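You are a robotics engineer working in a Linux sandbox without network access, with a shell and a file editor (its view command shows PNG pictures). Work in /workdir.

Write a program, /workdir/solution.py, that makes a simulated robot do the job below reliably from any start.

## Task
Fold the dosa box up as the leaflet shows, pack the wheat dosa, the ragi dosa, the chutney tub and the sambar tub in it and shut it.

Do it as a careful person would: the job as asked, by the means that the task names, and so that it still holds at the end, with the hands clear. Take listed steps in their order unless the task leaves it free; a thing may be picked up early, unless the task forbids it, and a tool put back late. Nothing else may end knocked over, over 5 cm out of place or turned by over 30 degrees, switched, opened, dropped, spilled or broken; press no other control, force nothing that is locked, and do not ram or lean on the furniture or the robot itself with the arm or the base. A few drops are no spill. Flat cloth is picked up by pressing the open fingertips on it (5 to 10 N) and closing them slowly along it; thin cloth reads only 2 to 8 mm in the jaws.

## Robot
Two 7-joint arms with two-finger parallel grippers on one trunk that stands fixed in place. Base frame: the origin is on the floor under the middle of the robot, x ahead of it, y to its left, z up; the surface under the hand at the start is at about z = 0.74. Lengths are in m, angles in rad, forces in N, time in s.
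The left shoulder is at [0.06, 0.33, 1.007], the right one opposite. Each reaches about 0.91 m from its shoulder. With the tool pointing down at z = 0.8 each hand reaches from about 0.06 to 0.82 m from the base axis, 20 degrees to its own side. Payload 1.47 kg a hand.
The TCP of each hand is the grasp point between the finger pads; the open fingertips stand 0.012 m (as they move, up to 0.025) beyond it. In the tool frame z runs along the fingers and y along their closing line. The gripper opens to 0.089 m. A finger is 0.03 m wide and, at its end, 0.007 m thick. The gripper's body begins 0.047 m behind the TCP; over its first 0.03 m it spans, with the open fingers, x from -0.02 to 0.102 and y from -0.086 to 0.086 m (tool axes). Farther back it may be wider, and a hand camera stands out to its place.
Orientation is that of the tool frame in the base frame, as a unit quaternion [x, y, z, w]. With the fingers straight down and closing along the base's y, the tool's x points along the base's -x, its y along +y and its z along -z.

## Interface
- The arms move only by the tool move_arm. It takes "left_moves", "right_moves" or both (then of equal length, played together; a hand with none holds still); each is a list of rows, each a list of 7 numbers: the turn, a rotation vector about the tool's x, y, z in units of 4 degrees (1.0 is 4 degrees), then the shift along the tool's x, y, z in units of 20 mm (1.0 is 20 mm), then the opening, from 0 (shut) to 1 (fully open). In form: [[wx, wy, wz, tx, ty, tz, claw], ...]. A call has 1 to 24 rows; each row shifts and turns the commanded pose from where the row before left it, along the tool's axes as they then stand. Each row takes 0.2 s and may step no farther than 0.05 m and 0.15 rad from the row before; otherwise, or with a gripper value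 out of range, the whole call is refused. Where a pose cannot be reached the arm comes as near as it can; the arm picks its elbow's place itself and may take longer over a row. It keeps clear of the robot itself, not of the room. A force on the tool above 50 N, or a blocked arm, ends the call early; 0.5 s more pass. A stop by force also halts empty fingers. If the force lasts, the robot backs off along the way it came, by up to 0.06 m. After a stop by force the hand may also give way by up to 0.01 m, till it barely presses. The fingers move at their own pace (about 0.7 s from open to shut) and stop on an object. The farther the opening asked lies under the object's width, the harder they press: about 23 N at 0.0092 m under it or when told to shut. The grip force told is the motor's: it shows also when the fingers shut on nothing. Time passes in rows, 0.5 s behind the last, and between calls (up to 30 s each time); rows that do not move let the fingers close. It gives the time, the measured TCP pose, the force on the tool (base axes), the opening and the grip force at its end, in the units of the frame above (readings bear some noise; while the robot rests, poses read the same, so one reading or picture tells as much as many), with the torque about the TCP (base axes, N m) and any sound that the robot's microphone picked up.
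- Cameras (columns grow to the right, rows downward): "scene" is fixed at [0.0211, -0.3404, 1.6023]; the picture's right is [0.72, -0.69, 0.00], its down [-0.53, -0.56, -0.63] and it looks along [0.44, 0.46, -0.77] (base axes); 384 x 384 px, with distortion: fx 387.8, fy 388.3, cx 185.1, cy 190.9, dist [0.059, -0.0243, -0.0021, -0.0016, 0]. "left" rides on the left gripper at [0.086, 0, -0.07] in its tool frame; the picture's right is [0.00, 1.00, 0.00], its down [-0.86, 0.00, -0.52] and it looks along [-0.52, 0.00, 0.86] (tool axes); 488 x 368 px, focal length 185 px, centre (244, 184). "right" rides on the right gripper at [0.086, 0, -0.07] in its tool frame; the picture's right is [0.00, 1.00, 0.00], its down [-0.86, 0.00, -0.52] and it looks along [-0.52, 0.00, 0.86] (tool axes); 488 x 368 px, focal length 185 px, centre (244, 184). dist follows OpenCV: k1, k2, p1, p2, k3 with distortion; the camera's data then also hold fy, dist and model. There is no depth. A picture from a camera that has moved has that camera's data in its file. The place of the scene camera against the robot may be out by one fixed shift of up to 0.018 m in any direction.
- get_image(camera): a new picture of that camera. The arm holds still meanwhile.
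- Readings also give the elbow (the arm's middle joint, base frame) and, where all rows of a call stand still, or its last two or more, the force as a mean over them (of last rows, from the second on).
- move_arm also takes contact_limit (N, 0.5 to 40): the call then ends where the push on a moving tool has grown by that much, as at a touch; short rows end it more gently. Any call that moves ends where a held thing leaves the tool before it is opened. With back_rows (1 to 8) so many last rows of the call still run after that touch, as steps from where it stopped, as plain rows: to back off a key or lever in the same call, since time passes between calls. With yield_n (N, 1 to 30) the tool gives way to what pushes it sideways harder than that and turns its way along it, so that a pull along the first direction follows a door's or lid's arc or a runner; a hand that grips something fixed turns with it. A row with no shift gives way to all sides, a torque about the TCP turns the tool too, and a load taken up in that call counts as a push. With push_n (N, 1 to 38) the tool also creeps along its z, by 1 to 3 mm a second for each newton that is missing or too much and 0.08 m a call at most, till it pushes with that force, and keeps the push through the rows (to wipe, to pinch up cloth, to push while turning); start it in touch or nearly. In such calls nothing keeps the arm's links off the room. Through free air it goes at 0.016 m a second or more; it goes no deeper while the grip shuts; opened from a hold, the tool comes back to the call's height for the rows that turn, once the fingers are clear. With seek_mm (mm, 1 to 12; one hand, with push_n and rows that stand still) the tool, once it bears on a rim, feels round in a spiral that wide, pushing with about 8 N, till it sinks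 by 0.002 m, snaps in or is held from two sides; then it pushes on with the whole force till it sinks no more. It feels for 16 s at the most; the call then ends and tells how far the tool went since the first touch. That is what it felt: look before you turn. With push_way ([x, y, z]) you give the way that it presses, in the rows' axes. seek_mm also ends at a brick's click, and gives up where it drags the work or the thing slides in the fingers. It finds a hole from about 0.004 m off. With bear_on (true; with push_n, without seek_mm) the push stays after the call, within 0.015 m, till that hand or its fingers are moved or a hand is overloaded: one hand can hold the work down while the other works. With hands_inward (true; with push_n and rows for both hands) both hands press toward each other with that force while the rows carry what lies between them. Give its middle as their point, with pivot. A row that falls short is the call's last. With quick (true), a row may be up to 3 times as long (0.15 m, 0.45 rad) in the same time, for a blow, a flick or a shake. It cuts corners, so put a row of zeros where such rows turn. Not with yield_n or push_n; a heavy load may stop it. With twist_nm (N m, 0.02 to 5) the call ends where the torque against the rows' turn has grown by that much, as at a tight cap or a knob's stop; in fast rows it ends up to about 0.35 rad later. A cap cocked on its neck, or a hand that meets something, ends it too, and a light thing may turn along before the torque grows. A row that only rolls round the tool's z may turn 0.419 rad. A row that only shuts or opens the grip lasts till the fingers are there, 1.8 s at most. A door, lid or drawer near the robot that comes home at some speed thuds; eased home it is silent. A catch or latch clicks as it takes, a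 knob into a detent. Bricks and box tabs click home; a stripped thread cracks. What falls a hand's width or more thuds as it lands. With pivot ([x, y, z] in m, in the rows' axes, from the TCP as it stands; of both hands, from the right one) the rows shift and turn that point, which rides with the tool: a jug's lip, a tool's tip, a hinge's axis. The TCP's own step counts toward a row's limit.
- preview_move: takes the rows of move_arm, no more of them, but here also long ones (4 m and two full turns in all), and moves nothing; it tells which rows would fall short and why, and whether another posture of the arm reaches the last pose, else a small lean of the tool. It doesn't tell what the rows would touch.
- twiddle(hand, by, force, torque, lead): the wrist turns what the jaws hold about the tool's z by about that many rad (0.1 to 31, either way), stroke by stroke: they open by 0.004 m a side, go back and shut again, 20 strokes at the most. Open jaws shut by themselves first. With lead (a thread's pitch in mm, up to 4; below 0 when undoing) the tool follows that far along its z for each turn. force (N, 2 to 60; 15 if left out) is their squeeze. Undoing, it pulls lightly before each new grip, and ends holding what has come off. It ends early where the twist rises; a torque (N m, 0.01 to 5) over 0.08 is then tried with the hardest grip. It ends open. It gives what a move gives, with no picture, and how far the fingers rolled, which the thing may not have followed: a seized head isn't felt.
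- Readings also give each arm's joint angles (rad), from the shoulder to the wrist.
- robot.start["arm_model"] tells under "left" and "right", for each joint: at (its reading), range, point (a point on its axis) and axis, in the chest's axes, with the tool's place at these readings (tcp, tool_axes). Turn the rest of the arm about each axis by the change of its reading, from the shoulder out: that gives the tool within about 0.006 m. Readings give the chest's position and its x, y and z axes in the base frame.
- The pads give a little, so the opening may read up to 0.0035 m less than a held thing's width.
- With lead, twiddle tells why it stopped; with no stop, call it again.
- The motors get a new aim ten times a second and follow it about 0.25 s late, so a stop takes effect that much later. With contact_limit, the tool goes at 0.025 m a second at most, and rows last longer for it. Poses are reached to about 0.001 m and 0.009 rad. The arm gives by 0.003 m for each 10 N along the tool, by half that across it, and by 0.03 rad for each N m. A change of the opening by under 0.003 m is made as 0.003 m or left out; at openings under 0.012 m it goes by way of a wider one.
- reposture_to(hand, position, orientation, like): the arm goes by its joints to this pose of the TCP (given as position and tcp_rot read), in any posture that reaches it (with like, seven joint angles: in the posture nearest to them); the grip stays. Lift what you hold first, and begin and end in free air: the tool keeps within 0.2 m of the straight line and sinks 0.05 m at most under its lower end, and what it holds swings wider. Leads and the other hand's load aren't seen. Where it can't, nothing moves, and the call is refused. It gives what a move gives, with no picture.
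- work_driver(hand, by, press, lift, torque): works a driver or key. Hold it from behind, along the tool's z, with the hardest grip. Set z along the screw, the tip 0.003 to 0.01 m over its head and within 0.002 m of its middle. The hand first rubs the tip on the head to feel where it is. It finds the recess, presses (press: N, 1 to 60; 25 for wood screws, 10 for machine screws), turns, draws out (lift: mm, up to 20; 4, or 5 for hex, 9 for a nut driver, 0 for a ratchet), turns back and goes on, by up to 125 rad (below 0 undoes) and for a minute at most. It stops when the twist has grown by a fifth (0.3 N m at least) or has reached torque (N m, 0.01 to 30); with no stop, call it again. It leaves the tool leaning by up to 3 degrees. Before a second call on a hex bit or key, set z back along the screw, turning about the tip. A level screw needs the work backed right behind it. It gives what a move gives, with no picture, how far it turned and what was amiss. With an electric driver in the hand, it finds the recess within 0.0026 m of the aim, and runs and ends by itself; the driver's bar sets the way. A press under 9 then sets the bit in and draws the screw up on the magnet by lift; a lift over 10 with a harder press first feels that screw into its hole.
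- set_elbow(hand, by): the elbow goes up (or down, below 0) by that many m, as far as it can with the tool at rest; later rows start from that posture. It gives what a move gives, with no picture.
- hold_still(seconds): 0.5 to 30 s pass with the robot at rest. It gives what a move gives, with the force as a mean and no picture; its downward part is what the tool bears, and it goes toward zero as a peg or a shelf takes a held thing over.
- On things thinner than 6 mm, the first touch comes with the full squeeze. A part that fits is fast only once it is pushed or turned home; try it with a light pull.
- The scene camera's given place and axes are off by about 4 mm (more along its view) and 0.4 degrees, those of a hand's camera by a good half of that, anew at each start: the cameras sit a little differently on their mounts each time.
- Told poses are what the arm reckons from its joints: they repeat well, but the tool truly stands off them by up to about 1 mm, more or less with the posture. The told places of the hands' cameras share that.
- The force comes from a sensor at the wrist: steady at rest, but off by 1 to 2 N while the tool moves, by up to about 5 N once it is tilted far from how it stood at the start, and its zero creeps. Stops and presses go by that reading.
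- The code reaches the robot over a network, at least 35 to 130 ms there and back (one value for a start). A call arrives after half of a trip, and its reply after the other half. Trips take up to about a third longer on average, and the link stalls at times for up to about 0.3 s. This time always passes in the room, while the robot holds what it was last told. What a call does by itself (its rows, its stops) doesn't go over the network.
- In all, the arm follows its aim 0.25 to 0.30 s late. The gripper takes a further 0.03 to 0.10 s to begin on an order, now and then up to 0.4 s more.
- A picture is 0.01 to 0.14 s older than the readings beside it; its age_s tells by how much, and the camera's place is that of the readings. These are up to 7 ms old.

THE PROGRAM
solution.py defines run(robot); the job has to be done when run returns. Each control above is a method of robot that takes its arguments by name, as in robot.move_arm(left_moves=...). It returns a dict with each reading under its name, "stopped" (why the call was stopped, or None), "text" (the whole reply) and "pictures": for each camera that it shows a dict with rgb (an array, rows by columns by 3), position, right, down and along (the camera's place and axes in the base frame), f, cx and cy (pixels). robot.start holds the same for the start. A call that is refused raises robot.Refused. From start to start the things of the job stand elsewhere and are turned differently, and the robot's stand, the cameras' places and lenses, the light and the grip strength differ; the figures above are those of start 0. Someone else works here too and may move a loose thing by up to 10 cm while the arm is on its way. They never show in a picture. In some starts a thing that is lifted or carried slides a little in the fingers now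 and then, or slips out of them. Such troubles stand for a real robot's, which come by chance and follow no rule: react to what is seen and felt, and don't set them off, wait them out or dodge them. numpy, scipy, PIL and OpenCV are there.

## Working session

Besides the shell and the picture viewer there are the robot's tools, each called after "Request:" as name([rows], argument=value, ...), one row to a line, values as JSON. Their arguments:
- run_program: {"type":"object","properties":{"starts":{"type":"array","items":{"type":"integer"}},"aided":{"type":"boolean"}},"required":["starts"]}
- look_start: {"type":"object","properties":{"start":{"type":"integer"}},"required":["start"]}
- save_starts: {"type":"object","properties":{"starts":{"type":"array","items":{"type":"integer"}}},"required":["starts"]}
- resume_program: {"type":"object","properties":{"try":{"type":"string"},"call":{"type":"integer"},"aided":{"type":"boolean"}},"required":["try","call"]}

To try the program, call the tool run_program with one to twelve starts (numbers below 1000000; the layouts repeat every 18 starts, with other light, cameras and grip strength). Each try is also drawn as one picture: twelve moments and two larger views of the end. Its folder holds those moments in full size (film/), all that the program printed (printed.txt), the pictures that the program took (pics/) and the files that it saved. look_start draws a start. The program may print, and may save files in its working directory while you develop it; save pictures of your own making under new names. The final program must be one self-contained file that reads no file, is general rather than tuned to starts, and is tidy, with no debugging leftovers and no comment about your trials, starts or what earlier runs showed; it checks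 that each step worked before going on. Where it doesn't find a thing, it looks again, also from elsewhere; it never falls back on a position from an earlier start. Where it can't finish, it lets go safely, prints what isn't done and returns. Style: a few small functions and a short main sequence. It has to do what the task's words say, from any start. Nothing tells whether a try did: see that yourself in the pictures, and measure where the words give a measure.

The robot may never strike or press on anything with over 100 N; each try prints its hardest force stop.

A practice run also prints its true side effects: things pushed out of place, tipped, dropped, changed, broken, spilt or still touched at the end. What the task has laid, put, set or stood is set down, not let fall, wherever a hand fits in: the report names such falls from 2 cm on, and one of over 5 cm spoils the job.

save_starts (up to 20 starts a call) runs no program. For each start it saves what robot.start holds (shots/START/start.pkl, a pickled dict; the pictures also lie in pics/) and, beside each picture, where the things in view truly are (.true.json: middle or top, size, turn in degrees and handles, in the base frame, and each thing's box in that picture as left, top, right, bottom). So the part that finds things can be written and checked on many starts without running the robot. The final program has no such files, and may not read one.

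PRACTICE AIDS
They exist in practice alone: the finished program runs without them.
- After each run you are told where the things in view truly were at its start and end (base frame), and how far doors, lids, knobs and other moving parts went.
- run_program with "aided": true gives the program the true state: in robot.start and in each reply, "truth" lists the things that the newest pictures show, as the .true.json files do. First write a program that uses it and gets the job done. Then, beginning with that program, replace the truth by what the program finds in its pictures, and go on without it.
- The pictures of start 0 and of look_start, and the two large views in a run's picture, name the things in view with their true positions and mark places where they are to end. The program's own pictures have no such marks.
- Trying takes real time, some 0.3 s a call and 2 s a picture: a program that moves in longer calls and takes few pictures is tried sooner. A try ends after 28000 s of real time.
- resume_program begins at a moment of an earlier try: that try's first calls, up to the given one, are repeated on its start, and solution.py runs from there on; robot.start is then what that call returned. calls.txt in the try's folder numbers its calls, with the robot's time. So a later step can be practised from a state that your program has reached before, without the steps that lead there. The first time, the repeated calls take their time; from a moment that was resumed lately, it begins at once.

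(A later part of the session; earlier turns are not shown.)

Request:
run_program(starts=[0,2,3,4,5,7], aided=true)

```text
start 0: the program ran to its end; ended at 684 s after 378 calls; force stops 0; side effects: none; picture: runs/048_start0/film.png
truly, at the start (base frame, m): dosa box middle [0.447, 0.21, 0.741], turned -105.0 degrees; wheat dosa middle [0.412, -0.051, 0.765], turned -161.0 degrees; dosa box inside top [0.448, 0.209, 0.743], turned -105.0 degrees; ragi dosa middle [0.431, -0.118, 0.765], turned -166.0 degrees; chutney tub middle [0.501, -0.195, 0.767], turned -164.0 degrees; sambar tub middle [0.414, -0.221, 0.767], turned -164.0 degrees; dosa box left back ear middle [0.586, 0.302, 0.741], turned to 0.0 degrees (shut 90.0, open 0.0); dosa box back wall middle [0.554, 0.181, 0.741], turned to -0.0 degrees (shut 90.0, open 0.0); dosa box left lid wing middle [0.688, 0.264, 0.741], turned to 0.0 degrees (shut 90.0, open 0.0); dosa box lid middle [0.656, 0.154, 0.741], turned to 0.0 degrees (shut 90.0, open 0.0); dosa box left side middle [0.479, 0.331, 0.741], turned to 0.0 degrees (shut 90.0, open 0.0); parts board middle [0.438, -0.141, 0.745], turned -164.0 degrees; dosa box right back ear middle [0.521, 0.06, 0.741], turned to 0.0 degrees (shut 90.0, open 0.0); dosa box lid flap middle [0.753, 0.127, 0.741], turned to 0.0 degrees (shut 90.0, open 0.0); dosa box right lid wing middle [0.629, 0.041, 0.741], turned to 0.0 degrees (shut 90.0, open 0.0); dosa box right side middle [0.414, 0.088, 0.741], turned to 0.0 degrees (shut 90.0, open 0.0)
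truly, at the end (base frame, m): dosa box middle [0.328, 0.181, 0.741], turned -72.0 degrees; wheat dosa middle [0.407, -0.051, 0.765], turned -160.0 degrees; dosa box inside top [0.33, 0.181, 0.743], turned -72.0 degrees; ragi dosa middle [0.428, -0.118, 0.765], turned -165.0 degrees; chutney tub middle [0.499, -0.194, 0.767], turned -163.0 degrees; sambar tub middle [0.413, -0.221, 0.767], turned -163.0 degrees; parts board middle [0.435, -0.141, 0.745], turned -163.0 degrees; dosa box right side middle [0.36, 0.084, 0.766], turned to 90.0 degrees (shut 90.0, open 0.0); dosa box right back ear middle [0.433, 0.136, 0.765], turned to 84.8 degrees (shut 90.0, open 0.0); dosa box right front ear middle [0.271, 0.086, 0.766], turned to 89.6 degrees (shut 90.0, open 0.0); dosa box right lid wing middle [0.542, 0.147, 0.823], turned to 87.1 degrees (shut 90.0, open 0.0); dosa box left lid wing middle [0.482, 0.333, 0.823], turned to 87.9 degrees (shut 90.0, open 0.0); dosa box wall top middle [0.249, 0.155, 0.79], turned to 88.9 degrees (shut 90.0, open 0.0); dosa box left side middle [0.297, 0.278, 0.766], turned to 89.2 degrees (shut 90.0, open 0.0); dosa box inner wall middle [0.253, 0.156, 0.766], turned to 90.2 degrees (shut 90.0, open 0.0); dosa box left back ear middle [0.387, 0.279, 0.766], turned to 84.3 degrees (shut 90.0, open 0.0)
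truly, parts that move: dosa box left back ear turns from 90 (shut) to 0 (open) degrees: 0 at the start, -34.2 to 147.8 on the way, 84.3 at the end; dosa box back wall turns from 90 (shut) to 0 (open) degrees: -0 at the start, -0.3 to 85.7 on the way, 30.1 at the end; dosa box left lid wing turns from 90 (shut) to 0 (open) degrees: 0 at the start, 0 to 150.7 on the way, 87.9 at the end; dosa box lid turns from 90 (shut) to 0 (open) degrees: 0 at the start, -1 to 0.1 on the way, -1 at the end; dosa box left side turns from 90 (shut) to 0 (open) degrees: 0 at the start, 0 to 148.2 on the way, 89.2 at the end; dosa box right back ear turns from 90 (shut) to 0 (open) degrees: 0 at the start, -38.5 to 148 on the way, 84.8 at the end; dosa box lid flap turns from 90 (shut) to 0 (open) degrees: 0 at the start, 0 to 125.2 on the way, 66.4 at the end; dosa box right lid wing turns from 90 (shut) to 0 (open) degrees: 0 at the start, 0 to 149.5 on the way, 87.1 at the end
Trying again: the hand cannot get at the food
Trying again: the hand cannot get at the food
Trying again: the hand cannot get at the food
Trying again: the hand cannot get at the food
Trying again: the hand cannot get at the food
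STOPPED: the wheat dosa does not get into the box

start 2: the program ran to its end; ended at 620 s after 330 calls; force stops 0; side effects: none; picture: runs/048_start2/film.png
truly, at the start (base frame, m): dosa box middle [0.449, 0.196, 0.741], turned -123.0 degrees; wheat dosa middle [0.581, -0.2, 0.765], turned 70.0 degrees; dosa box inside top [0.45, 0.196, 0.743], turned -123.0 degrees; ragi dosa middle [0.517, -0.173, 0.765], turned 65.0 degrees; chutney tub middle [0.413, -0.179, 0.767], turned 67.0 degrees; sambar tub middle [0.447, -0.096, 0.767], turned 67.0 degrees; parts board middle [0.495, -0.164, 0.745], turned 67.0 degrees; dosa box right side middle [0.381, 0.091, 0.741], turned to 0.0 degrees (shut 90.0, open 0.0); dosa box front wall middle [0.356, 0.257, 0.741], turned to -0.0 degrees (shut 90.0, open 0.0); dosa box back wall middle [0.542, 0.136, 0.741], turned to -0.0 degrees (shut 90.0, open 0.0); dosa box wall top middle [0.333, 0.271, 0.741], turned to -0.0 degrees (shut 90.0, open 0.0); dosa box right back ear middle [0.474, 0.031, 0.741], turned to 0.0 degrees (shut 90.0, open 0.0); dosa box right front ear middle [0.286, 0.152, 0.741], turned to -0.0 degrees (shut 90.0, open 0.0); dosa box left side middle [0.517, 0.302, 0.741], turned to 0.0 degrees (shut 90.0, open 0.0); dosa box inner wall middle [0.31, 0.286, 0.741], turned to -0.0 degrees (shut 90.0, open 0.0); dosa box left back ear middle [0.61, 0.242, 0.741], turned to 0.0 degrees (shut 90.0, open 0.0)
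truly, at the end (base frame, m): dosa box middle [0.436, 0.284, 0.786], turned -153.0 degrees; wheat dosa middle [0.581, -0.2, 0.765], turned 70.0 degrees; dosa box inside top [0.437, 0.282, 0.787], turned -153.0 degrees; ragi dosa middle [0.517, -0.173, 0.765], turned 65.0 degrees; chutney tub middle [0.413, -0.179, 0.767], turned 67.0 degrees; sambar tub middle [0.447, -0.096, 0.767], turned 67.0 degrees; dosa box left lid wing middle [0.616, 0.143, 0.76], turned to 87.9 degrees (shut 90.0, open 0.0); dosa box right lid wing middle [0.443, 0.055, 0.76], turned to 90.7 degrees (shut 90.0, open 0.0); dosa box lid middle [0.528, 0.102, 0.742], turned to -0.4 degrees (shut 90.0, open 0.0); dosa box left back ear middle [0.541, 0.241, 0.763], turned to 84.6 degrees (shut 90.0, open 0.0); dosa box lid flap middle [0.573, 0.012, 0.742], turned to 0.1 degrees (shut 90.0, open 0.0); dosa box back wall middle [0.48, 0.196, 0.742], turned to 31.3 degrees (shut 90.0, open 0.0); dosa box right back ear middle [0.408, 0.174, 0.763], turned to 85.4 degrees (shut 90.0, open 0.0); dosa box left side middle [0.532, 0.318, 0.807], turned to 89.8 degrees (shut 90.0, open 0.0); dosa box right side middle [0.351, 0.227, 0.807], turned to 89.2 degrees (shut 90.0, open 0.0); parts board middle [0.495, -0.164, 0.745], turned 67.0 degrees
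truly, parts that move: dosa box right side turns from 90 (shut) to 0 (open) degrees: 0 at the start, 0 to 146.5 on the way, 89.2 at the end; dosa box front wall turns from 90 (shut) to 0 (open) degrees: -0 at the start, -0 to 90.6 on the way, 89.4 at the end; dosa box back wall turns from 90 (shut) to 0 (open) degrees: -0 at the start, -0.3 to 85.2 on the way, 31.3 at the end; dosa box wall top turns from 90 (shut) to 0 (open) degrees: -0 at the start, -0 to 98.1 on the way, 88.8 at the end; dosa box right back ear turns from 90 (shut) to 0 (open) degrees: 0 at the start, -27.9 to 145.5 on the way, 85.4 at the end; dosa box right front ear turns from 90 (shut) to 0 (open) degrees: -0 at the start, -27.9 to 150.1 on the way, 89.6 at the end; dosa box left side turns from 90 (shut) to 0 (open) degrees: 0 at the start, 0 to 146.6 on the way, 89.8 at the end; dosa box inner wall turns from 90 (shut) to 0 (open) degrees: -0 at the start, -0 to 109.8 on the way, 90.4 at the end
STOPPED: the card does not stay as it is folded

start 3: the program ran to its end; ended at 361 s after 183 calls; force stops 0; side effects: none; picture: runs/048_start3/film.png
truly, at the start (base frame, m): dosa box middle [0.475, 0.211, 0.741], turned -91.0 degrees; wheat dosa middle [0.352, -0.209, 0.765], turned -15.0 degrees; dosa box inside top [0.476, 0.211, 0.743], turned -91.0 degrees; ragi dosa middle [0.374, -0.143, 0.765], turned -20.0 degrees; chutney tub middle [0.359, -0.039, 0.767], turned -18.0 degrees; sambar tub middle [0.445, -0.067, 0.767], turned -18.0 degrees; dosa box right side middle [0.473, 0.085, 0.741], turned to 0.0 degrees (shut 90.0, open 0.0); dosa box front wall middle [0.364, 0.212, 0.741], turned to -0.0 degrees (shut 90.0, open 0.0); dosa box right front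 ear middle [0.361, 0.086, 0.741], turned to -0.0 degrees (shut 90.0, open 0.0); parts board middle [0.381, -0.12, 0.745], turned -18.0 degrees; dosa box wall top middle [0.337, 0.212, 0.741], turned to -0.0 degrees (shut 90.0, open 0.0); dosa box inner wall middle [0.31, 0.212, 0.741], turned to -0.0 degrees (shut 90.0, open 0.0); dosa box back wall middle [0.585, 0.209, 0.741], turned to -0.0 degrees (shut 90.0, open 0.0); dosa box right back ear middle [0.583, 0.084, 0.741], turned to 0.0 degrees (shut 90.0, open 0.0); dosa box left side middle [0.476, 0.336, 0.741], turned to 0.0 degrees (shut 90.0, open 0.0); dosa box left front ear middle [0.364, 0.337, 0.741], turned to -0.0 degrees (shut 90.0, open 0.0)
truly, at the end (base frame, m): dosa box middle [0.507, 0.204, 0.742], turned -117.0 degrees; wheat dosa middle [0.352, -0.209, 0.765], turned -15.0 degrees; dosa box inside top [0.508, 0.204, 0.743], turned -117.0 degrees; ragi dosa middle [0.374, -0.143, 0.765], turned -20.0 degrees; chutney tub middle [0.359, -0.039, 0.767], turned -18.0 degrees; sambar tub middle [0.445, -0.067, 0.767], turned -18.0 degrees; dosa box right side middle [0.461, 0.112, 0.766], turned to 86.8 degrees (shut 90.0, open 0.0); dosa box left side middle [0.553, 0.296, 0.766], turned to 86.8 degrees (shut 90.0, open 0.0); dosa box left back ear middle [0.618, 0.234, 0.767], turned to 83.9 degrees (shut 90.0, open 0.0); dosa box left front ear middle [0.464, 0.308, 0.767], turned to 86.3 degrees (shut 90.0, open 0.0); dosa box right back ear middle [0.549, 0.099, 0.767], turned to 86.8 degrees (shut 90.0, open 0.0); dosa box right front ear middle [0.398, 0.176, 0.767], turned to 86.7 degrees (shut 90.0, open 0.0); dosa box back wall middle [0.606, 0.155, 0.741], turned to -0.0 degrees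 (shut 90.0, open 0.0); dosa box front wall middle [0.408, 0.254, 0.742], turned to 0.0 degrees (shut 90.0, open 0.0); dosa box wall top middle [0.383, 0.266, 0.742], turned to -0.0 degrees (shut 90.0, open 0.0); dosa box inner wall middle [0.359, 0.278, 0.742], turned to -0.0 degrees (shut 90.0, open 0.0)
truly, parts that move: dosa box right side turns from 90 (shut) to 0 (open) degrees: 0 at the start, 0 to 147.5 on the way, 86.8 at the end; dosa box front wall turns from 90 (shut) to 0 (open) degrees: -0 at the start, -0 to -0 on the way, 0 at the end; dosa box right front ear turns from 90 (shut) to 0 (open) degrees: -0 at the start, -31.3 to 147.1 on the way, 86.7 at the end; dosa box wall top turns from 90 (shut) to 0 (open) degrees: -0 at the start, -0 to -0 on the way, -0 at the end; dosa box inner wall turns from 90 (shut) to 0 (open) degrees: -0 at the start, -0 to -0 on the way, -0 at the end; dosa box back wall turns from 90 (shut) to 0 (open) degrees: -0 at the start, -0 to 0.1 on the way, -0 at the end; dosa box right back ear turns from 90 (shut) to 0 (open) degrees: 0 at the start, -31.2 to 150.2 on the way, 86.8 at the end; dosa box left side turns from 90 (shut) to 0 (open) degrees: 0 at the start, 0 to 147.9 on the way, 86.8 at the end
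STOPPED: the card does not stay as it is folded

start 4: the program ran to its end; ended at 620 s after 310 calls; force stops 0; side effects: none; picture: runs/048_start4/film.png
truly, at the start (base frame, m): dosa box middle [0.547, 0.225, 0.741], turned -103.0 degrees; wheat dosa middle [0.571, -0.08, 0.765], turned 157.0 degrees; dosa box inside top [0.549, 0.225, 0.743], turned -103.0 degrees; ragi dosa middle [0.54, -0.143, 0.765], turned 152.0 degrees; chutney tub middle [0.54, -0.247, 0.767], turned 154.0 degrees; sambar tub middle [0.459, -0.208, 0.767], turned 154.0 degrees; dosa box right front ear middle [0.409, 0.129, 0.741], turned to -0.0 degrees (shut 90.0, open 0.0); dosa box front wall middle [0.439, 0.251, 0.741], turned to -0.0 degrees (shut 90.0, open 0.0); dosa box wall top middle [0.412, 0.257, 0.741], turned to -0.0 degrees (shut 90.0, open 0.0); dosa box inner wall middle [0.386, 0.263, 0.741], turned to -0.0 degrees (shut 90.0, open 0.0); dosa box right side middle [0.518, 0.103, 0.741], turned to 0.0 degrees (shut 90.0, open 0.0); parts board middle [0.53, -0.165, 0.745], turned 154.0 degrees; dosa box left front ear middle [0.466, 0.373, 0.741], turned to -0.0 degrees (shut 90.0, open 0.0); dosa box right back ear middle [0.626, 0.078, 0.741], turned to 0.0 degrees (shut 90.0, open 0.0); dosa box left side middle [0.576, 0.348, 0.741], turned to 0.0 degrees (shut 90.0, open 0.0); dosa box back wall middle [0.655, 0.2, 0.741], turned to -0.0 degrees (shut 90.0, open 0.0)
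truly, at the end (base frame, m): dosa box middle [0.463, 0.312, 0.787], turned -151.0 degrees; wheat dosa middle [0.571, -0.08, 0.765], turned 157.0 degrees; dosa box inside top [0.464, 0.31, 0.787], turned -151.0 degrees; ragi dosa middle [0.54, -0.143, 0.765], turned 152.0 degrees; chutney tub middle [0.54, -0.247, 0.767], turned 154.0 degrees; sambar tub middle [0.459, -0.208, 0.767], turned 154.0 degrees; dosa box left lid wing middle [0.648, 0.179, 0.76], turned to 88.7 degrees (shut 90.0, open 0.0); dosa box right lid wing middle [0.478, 0.084, 0.76], turned to 89.4 degrees (shut 90.0, open 0.0); dosa box lid middle [0.562, 0.134, 0.742], turned to -0.4 degrees (shut 90.0, open 0.0); dosa box left back ear middle [0.57, 0.273, 0.762], turned to 84.7 degrees (shut 90.0, open 0.0); dosa box lid flap middle [0.611, 0.046, 0.742], turned to 0.2 degrees (shut 90.0, open 0.0); dosa box back wall middle [0.51, 0.226, 0.742], turned to 32.0 degrees (shut 90.0, open 0.0); dosa box right back ear middle [0.439, 0.2, 0.762], turned to 84.2 degrees (shut 90.0, open 0.0); dosa box left side middle [0.558, 0.35, 0.808], turned to 89.7 degrees (shut 90.0, open 0.0); dosa box right side middle [0.38, 0.251, 0.808], turned to 89.4 degrees (shut 90.0, open 0.0); dosa box wall top middle [0.44, 0.352, 0.872], turned to 89.6 degrees (shut 90.0, open 0.0)
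truly, parts that move: dosa box right front ear turns from 90 (shut) to 0 (open) degrees: -0 at the start, -34.7 to 143.3 on the way, 89.6 at the end; dosa box front wall turns from 90 (shut) to 0 (open) degrees: -0 at the start, -0 to 90.6 on the way, 89.4 at the end; dosa box wall top turns from 90 (shut) to 0 (open) degrees: -0 at the start, -0 to 98.1 on the way, 89.6 at the end; dosa box inner wall turns from 90 (shut) to 0 (open) degrees: -0 at the start, -0 to 105.4 on the way, 89.5 at the end; dosa box right side turns from 90 (shut) to 0 (open) degrees: 0 at the start, 0 to 148.3 on the way, 89.4 at the end; dosa box left front ear turns from 90 (shut) to 0 (open) degrees: -0 at the start, -27.9 to 151.5 on the way, 89.6 at the end; dosa box right back ear turns from 90 (shut) to 0 (open) degrees: 0 at the start, -34.7 to 147.3 on the way, 84.2 at the end; dosa box left side turns from 90 (shut) to 0 (open) degrees: 0 at the start, 0 to 146.7 on the way, 89.7 at the end
STOPPED: the card does not stay as it is folded

start 5: the program ran to its end; ended at 355 s after 182 calls; force stops 0; side effects: none; picture: runs/048_start5/film.png
truly, at the start (base frame, m): dosa box middle [0.544, 0.163, 0.741], turned -84.0 degrees; wheat dosa middle [0.429, -0.054, 0.765], turned -171.0 degrees; dosa box inside top [0.545, 0.163, 0.743], turned -84.0 degrees; ragi dosa middle [0.436, -0.124, 0.765], turned -176.0 degrees; chutney tub middle [0.489, -0.213, 0.767], turned -174.0 degrees; sambar tub middle [0.4, -0.221, 0.767], turned -174.0 degrees; parts board middle [0.438, -0.147, 0.745], turned -174.0 degrees; dosa box front wall middle [0.433, 0.151, 0.741], turned to -0.0 degrees (shut 90.0, open 0.0); dosa box wall top middle [0.406, 0.149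, 0.741], turned to -0.0 degrees (shut 90.0, open 0.0); dosa box inner wall middle [0.38, 0.146, 0.741], turned to -0.0 degrees (shut 90.0, open 0.0); dosa box left front ear middle [0.419, 0.276, 0.741], turned to -0.0 degrees (shut 90.0, open 0.0); dosa box right front ear middle [0.445, 0.026, 0.741], turned to -0.0 degrees (shut 90.0, open 0.0); dosa box left side middle [0.531, 0.288, 0.741], turned to 0.0 degrees (shut 90.0, open 0.0); dosa box right side middle [0.557, 0.038, 0.741], turned to 0.0 degrees (shut 90.0, open 0.0); dosa box back wall middle [0.654, 0.174, 0.741], turned to -0.0 degrees (shut 90.0, open 0.0); dosa box left back ear middle [0.64, 0.299, 0.741], turned to 0.0 degrees (shut 90.0, open 0.0)
truly, at the end (base frame, m): dosa box middle [0.525, 0.165, 0.742], turned -114.0 degrees; wheat dosa middle [0.429, -0.054, 0.765], turned -171.0 degrees; dosa box inside top [0.527, 0.164, 0.743], turned -114.0 degrees; ragi dosa middle [0.436, -0.124, 0.765], turned -176.0 degrees; chutney tub middle [0.489, -0.213, 0.767], turned -174.0 degrees; sambar tub middle [0.4, -0.221, 0.767], turned -174.0 degrees; dosa box right side middle [0.483, 0.071, 0.766], turned to 87.5 degrees (shut 90.0, open 0.0); dosa box left side middle [0.568, 0.258, 0.766], turned to 87.3 degrees (shut 90.0, open 0.0); dosa box left back ear middle [0.634, 0.199, 0.767], turned to 86.1 degrees (shut 90.0, open 0.0); dosa box left front ear middle [0.477, 0.267, 0.767], turned to 84.0 degrees (shut 90.0, open 0.0); dosa box right back ear middle [0.571, 0.061, 0.767], turned to 87.6 degrees (shut 90.0, open 0.0); dosa box right front ear middle [0.418, 0.133, 0.767], turned to 86.4 degrees (shut 90.0, open 0.0); dosa box back wall middle [0.626, 0.119, 0.742], turned to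 0.0 degrees (shut 90.0, open 0.0); dosa box front wall middle [0.424, 0.21, 0.742], turned to 0.0 degrees (shut 90.0, open 0.0); dosa box wall top middle [0.4, 0.222, 0.742], turned to 0.0 degrees (shut 90.0, open 0.0); dosa box inner wall middle [0.375, 0.233, 0.742], turned to -0.0 degrees (shut 90.0, open 0.0)
truly, parts that move: dosa box front wall turns from 90 (shut) to 0 (open) degrees: -0 at the start, -0 to 0.2 on the way, 0 at the end; dosa box wall top turns from 90 (shut) to 0 (open) degrees: -0 at the start, -0 to -0 on the way, 0 at the end; dosa box inner wall turns from 90 (shut) to 0 (open) degrees: -0 at the start, -0 to -0 on the way, -0 at the end; dosa box left front ear turns from 90 (shut) to 0 (open) degrees: -0 at the start, -36.3 to 146 on the way, 84 at the end; dosa box right front ear turns from 90 (shut) to 0 (open) degrees: -0 at the start, -37.3 to 145.6 on the way, 86.4 at the end; dosa box left side turns from 90 (shut) to 0 (open) degrees: 0 at the start, 0 to 148.7 on the way, 87.3 at the end; dosa box right side turns from 90 (shut) to 0 (open) degrees: 0 at the start, 0 to 148.9 on the way, 87.5 at the end; dosa box back wall turns from 90 (shut) to 0 (open) degrees: -0 at the start, -0 to -0 on the way, 0 at the end
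STOPPED: the card does not stay as it is folded

start 7: the program ran to its end; ended at 506 s after 253 calls; force stops 1, the hardest at 50 N; side effects: none; picture: runs/048_start7/film.png
truly, at the start (base frame, m): dosa box middle [0.484, 0.212, 0.741], turned -122.0 degrees; wheat dosa middle [0.472, -0.066, 0.765], turned -165.0 degrees; dosa box inside top [0.486, 0.211, 0.743], turned -122.0 degrees; ragi dosa middle [0.486, -0.134, 0.765], turned -170.0 degrees; chutney tub middle [0.55, -0.217, 0.767], turned -168.0 degrees; sambar tub middle [0.461, -0.235, 0.767], turned -168.0 degrees; dosa box front wall middle [0.39, 0.27, 0.741], turned to -0.0 degrees (shut 90.0, open 0.0); dosa box back wall middle [0.578, 0.154, 0.741], turned to -0.0 degrees (shut 90.0, open 0.0); dosa box left side middle [0.55, 0.319, 0.741], turned to 0.0 degrees (shut 90.0, open 0.0); dosa box right side middle [0.418, 0.105, 0.741], turned to 0.0 degrees (shut 90.0, open 0.0); dosa box wall top middle [0.367, 0.285, 0.741], turned to -0.0 degrees (shut 90.0, open 0.0); dosa box left back ear middle [0.644, 0.261, 0.741], turned to 0.0 degrees (shut 90.0, open 0.0); dosa box left front ear middle [0.455, 0.378, 0.741], turned to -0.0 degrees (shut 90.0, open 0.0); dosa box inner wall middle [0.344, 0.299, 0.741], turned to -0.0 degrees (shut 90.0, open 0.0); dosa box right back ear middle [0.512, 0.047, 0.741], turned to 0.0 degrees (shut 90.0, open 0.0); dosa box right front ear middle [0.323, 0.164, 0.741], turned to -0.0 degrees (shut 90.0, open 0.0)
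truly, at the end (base frame, m): dosa box middle [0.524, 0.179, 0.741], turned -122.0 degrees; wheat dosa middle [0.472, -0.066, 0.765], turned -165.0 degrees; dosa box inside top [0.525, 0.178, 0.743], turned -122.0 degrees; ragi dosa middle [0.486, -0.134, 0.765], turned -170.0 degrees; chutney tub middle [0.55, -0.217, 0.767], turned -168.0 degrees; sambar tub middle [0.461, -0.235, 0.767], turned -168.0 degrees; dosa box inner wall middle [0.419, 0.244, 0.778], turned to 58.7 degrees (shut 90.0, open 0.0); dosa box left front ear middle [0.49, 0.288, 0.768], turned to 83.0 degrees (shut 90.0, open 0.0); dosa box right back ear middle [0.556, 0.068, 0.768], turned to 82.8 degrees (shut 90.0, open 0.0); dosa box wall top middle [0.409, 0.25, 0.756], turned to 51.9 degrees (shut 90.0, open 0.0); dosa box right side middle [0.469, 0.091, 0.766], turned to 85.1 degrees (shut 90.0, open 0.0); dosa box front wall middle [0.43, 0.237, 0.747], turned to 13.0 degrees (shut 90.0, open 0.0); dosa box right front ear middle [0.41, 0.161, 0.768], turned to 82.7 degrees (shut 90.0, open 0.0); dosa box back wall middle [0.618, 0.12, 0.741], turned to -0.0 degrees (shut 90.0, open 0.0); dosa box left back ear middle [0.637, 0.199, 0.768], turned to 85.8 degrees (shut 90.0, open 0.0); dosa box left side middle [0.579, 0.266, 0.766], turned to 85.0 degrees (shut 90.0, open 0.0)
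truly, parts that move: dosa box front wall turns from 90 (shut) to 0 (open) degrees: -0 at the start, -0 to 90.4 on the way, 13 at the end; dosa box back wall turns from 90 (shut) to 0 (open) degrees: -0 at the start, -0 to 0.4 on the way, -0 at the end; dosa box left side turns from 90 (shut) to 0 (open) degrees: 0 at the start, 0 to 147 on the way, 85 at the end; dosa box right side turns from 90 (shut) to 0 (open) degrees: 0 at the start, 0 to 146.6 on the way, 85.1 at the end; dosa box wall top turns from 90 (shut) to 0 (open) degrees: -0 at the start, -0 to 97.6 on the way, 51.9 at the end; dosa box left back ear turns from 90 (shut) to 0 (open) degrees: 0 at the start, -28.9 to 149.6 on the way, 85.8 at the end; dosa box left front ear turns from 90 (shut) to 0 (open) degrees: -0 at the start, -29 to 144.2 on the way, 83 at the end; dosa box inner wall turns from 90 (shut) to 0 (open) degrees: -0 at the start, -0 to 115.8 on the way, 58.7 at the end
Trying again: the left hand was held up: stopped in row 1 (right hand): the force on the t
STOPPED: the card does not stay as it is folded
```

```bash
cd /workdir; echo "--3"; grep -m1 -A22 "> Crease front" runs/048_start3/log.txt | cut -c1-150; echo "--5"; grep -m1 -A14 "> Crease front" runs/048_start5/log.txt | cut -c1-120|sed -n '1p;6,15p'; echo "--0 (ok)"; grep -m1 -A14 "> Crease front" runs/048_start0/log.txt | cut -c1-120|sed -n '1p;6,15p'; echo "--2 flap"; grep -m1 -A15 "> Crease flap" runs/048_start2/log.txt | cut -c1-120;  echo "--4 flap"; grep -m1 -A15 "> Crease flap" runs/048_start4/log.txt | cut -c1-120|sed -n '1p;6,15p'; echo "--0 flap"; grep -m1 -A15 "> Crease flap" runs/048_start0/log.txt | cut -c1-120|sed -n '1p;6,15p'
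```

```text
--3
--5
--0 (ok)
 > Crease front wall: left (True, 0) aid ((0.04, -0.04), 0)  (#131)
      #136 r [ 46.5 -42.1  29.6] [ 3.1  1.8 31.9] w 0.0 g 16.8
  #137 t284 track[18] (0.500 0.196 -30.0) err [-0.2  0.2  0.2] ls 89/87 lfe 87/87 lbe 88/85 rs 89/88 rfe 84/84 rbe 87/85
      #138 l [-213.7   -1.6   28.1] [-0.5 -0.6  0.2] w 50.5 g 0.0
      #139 l [-214.1   -0.8   22.7] [-0.6 -0.3  0.4] w 50.5 g 0.2
      #140 l [-206.    -1.2   23. ] [-0.5 -0.1  0.3] w 50.5 g 0.1
      #141 l [-203.8   -0.7   22.7] [-6.1  1.3  3. ] w 50.5 g 0.0
      #142 l [-203.2    2.7   27.8] [-5.2 -0.4  2.5] w 50.5 g 0.4
      #143 l [-202.4    5.5   27.5] [-7.6 -0.7  3.7] w 50.5 g 0.0
      #144 l [-173.5    0.3   88.8] [-2.1 -0.8 -0.8] w 50.5 g 0.1
      #145 l [-101.9    0.4  115.4] [-2.  -0.7  0.4] w 50.5 g 0.0
--2 flap
--4 flap
--0 flap
 > Crease flap: right (False, 0) aid ((0.2, 0.045), 135)  (#260)
  #265 t520 track[35] (0.477 0.330 -65.2) err [-1.1 -0.6 -0. ] TIP 32/32 fw 90 wt 90/89 iw 90 bw 32/32 ls 90/89 lfe 90 l
      #266 r [362.6   1.5  28.9] [ 0.1  0.  -0.2] w 50.5 g 0.0
      #267 r [362.2   1.7  22.7] [ 0.1  0.  -0.5] w 50.5 g 0.1
      #268 r [356.1   0.8  22.4] [ 0.6 -0.2  1.5] w 50.5 g 0.1
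      #269 r [354.4   0.3  23. ] [6.  0.8 1.5] w 50.5 g 0.0
      #270 r [354.    0.4  23.1] [ 8.5 -0.3  1.9] w 49.9 g 0.0
      #271 r [354.1  -1.3  25.4] [ 9.1 -0.4  2.9] w 50.5 g 0.9
      #272 r [353.7  -3.9  25.4] [9.5 0.1 2.2] w 49.9 g 0.1
      #273 r [341.4  -1.5  46.7] [ 7.2 -0.   0.9] w 49.6 g 0.1
      #274 r [295.6   0.1  51.6] [ 4.  -0.3 -0.4] w 49.9 g 0.1
```

```bash
cd /workdir; for s in 3 5; do echo "--$s"; grep -A12 "== 2 fold" runs/048_start$s/log.txt | head -0; grep -v "^      #" runs/048_start$s/log.txt | cut -c1-150 | tail -n 12; done; for s in 2 4; do echo "--$s"; grep -v "^      #" runs/048_start$s/log.txt | cut -c1-200 | tail -n 8; done
```

```text
--3
 > Ears right: right -45 aid ((0, 0.045), 45)  (#130)
  #134 t280 track[18] (0.509 0.204 -26.4) err [0.6 0.8 0.2] ls 87/87 lfe 87/86 lbe 84/84 rs 87/87 rfe -1/83 rbe 88/87
  #146 t301 track[19] (0.508 0.204 -26.6) err [-0.4  0.3 -0.2] ls 89/87 lfe 88/86 lbe 84/84 rs 87/87 rfe -2/86 rbe 87/87
  #148 t305 track[20] (0.508 0.205 -26.4) err [ 0.   0.7 -0. ] ls 87/87 lfe 88/86 lbe 84/84 rs 86/87 rfe -2/86 rbe 88/87
 > Ears right: right -45 aid ((0, 0.045), 45)  (#148)
  #153 t311 track[21] (0.508 0.204 -26.3) err [0.2 0.3 0.3] ls 87/87 lfe 87/86 lbe 84/84 rs 86/87 rfe -1/86 rbe 89/87
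  #165 t332 track[22] (0.507 0.205 -26.6) err [-0.4  0.9  0. ] ls 89/87 lfe 88/86 lbe 84/84 rs 86/87 rfe -1/87 rbe 87/87
  #167 t335 track[23] (0.507 0.205 -26.2) err [-0.1  1.1  0.4] ls 87/87 lfe 88/86 lbe 84/84 rs 86/87 rfe -1/87 rbe 88/87
 > Ears right: right -45 aid ((0, 0.045), 45)  (#167)
  #171 t340 track[24] (0.508 0.205 -26.3) err [0.6 0.9 0.2] ls 87/87 lfe 87/86 lbe 84/84 rs 87/87 rfe -1/87 rbe 89/87
  #183 t361 track[25] (0.507 0.205 -26.4) err [-0.2  0.7  0.1] ls 89/87 lfe 88/86 lbe 84/84 rs 87/87 rfe -0/87 rbe 87/87
STOPPED: the card does not stay as it is folded
--5
 > Ears right: right -45 aid ((0, 0.045), 45)  (#130)
  #134 t275 track[18] (0.526 0.163 -24.4) err [-1.5 -1.4 -0.3] ls 89/87 lfe 85/84 lbe 86/86 rs 88/88 rfe -1/83 rbe 88/88
  #146 t296 track[19] (0.526 0.164 -24.4) err [-0.8 -0.7  0. ] ls 89/87 lfe 85/84 lbe 86/86 rs 88/88 rfe -2/86 rbe 87/88
  #148 t298 track[20] (0.525 0.164 -24.3) err [-1.7 -0.9  0.1] ls 89/87 lfe 85/84 lbe 86/86 rs 88/88 rfe -2/86 rbe 88/88
 > Ears right: right -45 aid ((0, 0.045), 45)  (#148)
  #152 t304 track[21] (0.525 0.164 -24.3) err [-1.3 -0.9  0.2] ls 89/87 lfe 85/84 lbe 86/86 rs 88/88 rfe -1/86 rbe 88/88
  #164 t325 track[22] (0.525 0.164 -24.4) err [-0.7 -0.2  0.2] ls 89/87 lfe 85/84 lbe 86/86 rs 88/88 rfe -0/86 rbe 87/88
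  #166 t328 track[23] (0.525 0.164 -24.2) err [-1.5 -0.2  0.4] ls 89/87 lfe 85/84 lbe 86/86 rs 88/88 rfe -1/86 rbe 88/88
 > Ears right: right -45 aid ((0, 0.045), 45)  (#166)
  #170 t333 track[24] (0.525 0.164 -24.3) err [-1.2 -0.3  0.3] ls 89/87 lfe 85/84 lbe 86/86 rs 88/88 rfe -1/86 rbe 88/88
  #182 t355 track[25] (0.524 0.164 -24.3) err [-0.2 -0.8 -0. ] ls 89/87 lfe 85/84 lbe 85/86 rs 88/88 rfe -1/86 rbe 87/88
STOPPED: the card does not stay as it is folded
--2
 > Crease right wing: right (False, 0) aid ((0.2275, 0.045), 90)  (#297)
  #303 t571 track[41] (0.430 0.295 -63.1) err [ 0.3 -0.5  0.1] TIP 32/32 fw 90 wt 90 iw 90 bw 32/32 ls 90/90 lfe 90 lbe 85/85 lw 86/88 rs 90/89 rfe 90 rbe 86/85 rw 61/89
  #312 t591 track[42] (0.430 0.295 -63.1) err [ 0.4 -0.4  0.1] TIP 31/31 fw 90 wt 90 iw 90 bw 31/32 ls 90/90 lfe 90 lbe 85/85 lw 88/88 rs 90/89 rfe 90 rbe 86/85 rw 60/91
  #316 t595 track[43] (0.430 0.295 -63.1) err [ 0.2 -0.1  0. ] TIP 31/31 fw 90 wt 90/89 iw 90 bw 31/32 ls 90/90 lfe 90 lbe 85/85 lw 87/88 rs 90/89 rfe 90 rbe 86/85 rw 60/91
 > Crease right wing: right (False, 0) aid ((0.2275, 0.045), 90)  (#316)
  #321 t602 track[44] (0.430 0.295 -63.1) err [-0.  -0.5  0.1] TIP 32/31 fw 90 wt 90 iw 90 bw 32/31 ls 90/90 lfe 90 lbe 85/85 lw 87/88 rs 90/89 rfe 90 rbe 86/85 rw 61/91
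  #330 t620 track[45] (0.430 0.295 -63.1) err [ 0.4 -0.3  0.1] TIP 31/31 fw 90 wt 90 iw 90 bw 31/31 ls 90/90 lfe 90 lbe 85/85 lw 88/88 rs 90/89 rfe 90 rbe 86/85 rw 60/91
STOPPED: the card does not stay as it is folded
--4
 > Crease right wing: right (False, 0) aid ((0.2275, 0.045), 90)  (#275)
  #281 t567 track[38] (0.456 0.322 -60.9) err [-0.8 -0.9 -0.3] TIP 33/33 fw 90 wt 90/90 iw 90 bw 33/33 ls 90/90 lfe 90 lbe 84/85 lw 89/89 rs 90/89 rfe 90 rbe 85/84 rw 61/88
  #290 t586 track[39] (0.457 0.321 -61.0) err [ 1.2  0.2 -0.4] TIP 31/32 fw 90 wt 90/90 iw 90 bw 31/32 ls 90/90 lfe 90 lbe 85/85 lw 88/89 rs 90/89 rfe 90 rbe 84/84 rw 59/89
  #295 t592 track[40] (0.455 0.322 -61.0) err [-0.2 -0.6 -0.4] TIP 33/32 fw 90 wt 90/90 iw 90 bw 33/32 ls 90/90 lfe 90 lbe 85/85 lw 89/89 rs 90/89 rfe 90 rbe 84/84 rw 61/89
 > Crease right wing: right (False, 0) aid ((0.2275, 0.045), 90)  (#295)
  #301 t601 track[41] (0.455 0.322 -60.8) err [-0.3 -1.  -0.2] TIP 33/32 fw 90 wt 90/90 iw 90 bw 33/32 ls 90/90 lfe 90 lbe 85/85 lw 89/89 rs 90/89 rfe 90 rbe 85/84 rw 61/89
  #310 t620 track[42] (0.456 0.322 -61.0) err [ 0.7  0.1 -0.3] TIP 31/32 fw 90 wt 90/90 iw 90 bw 31/32 ls 90/90 lfe 90 lbe 84/85 lw 88/89 rs 90/89 rfe 90 rbe 84/84 rw 58/89
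STOPPED: the card does not stay as it is folded
```

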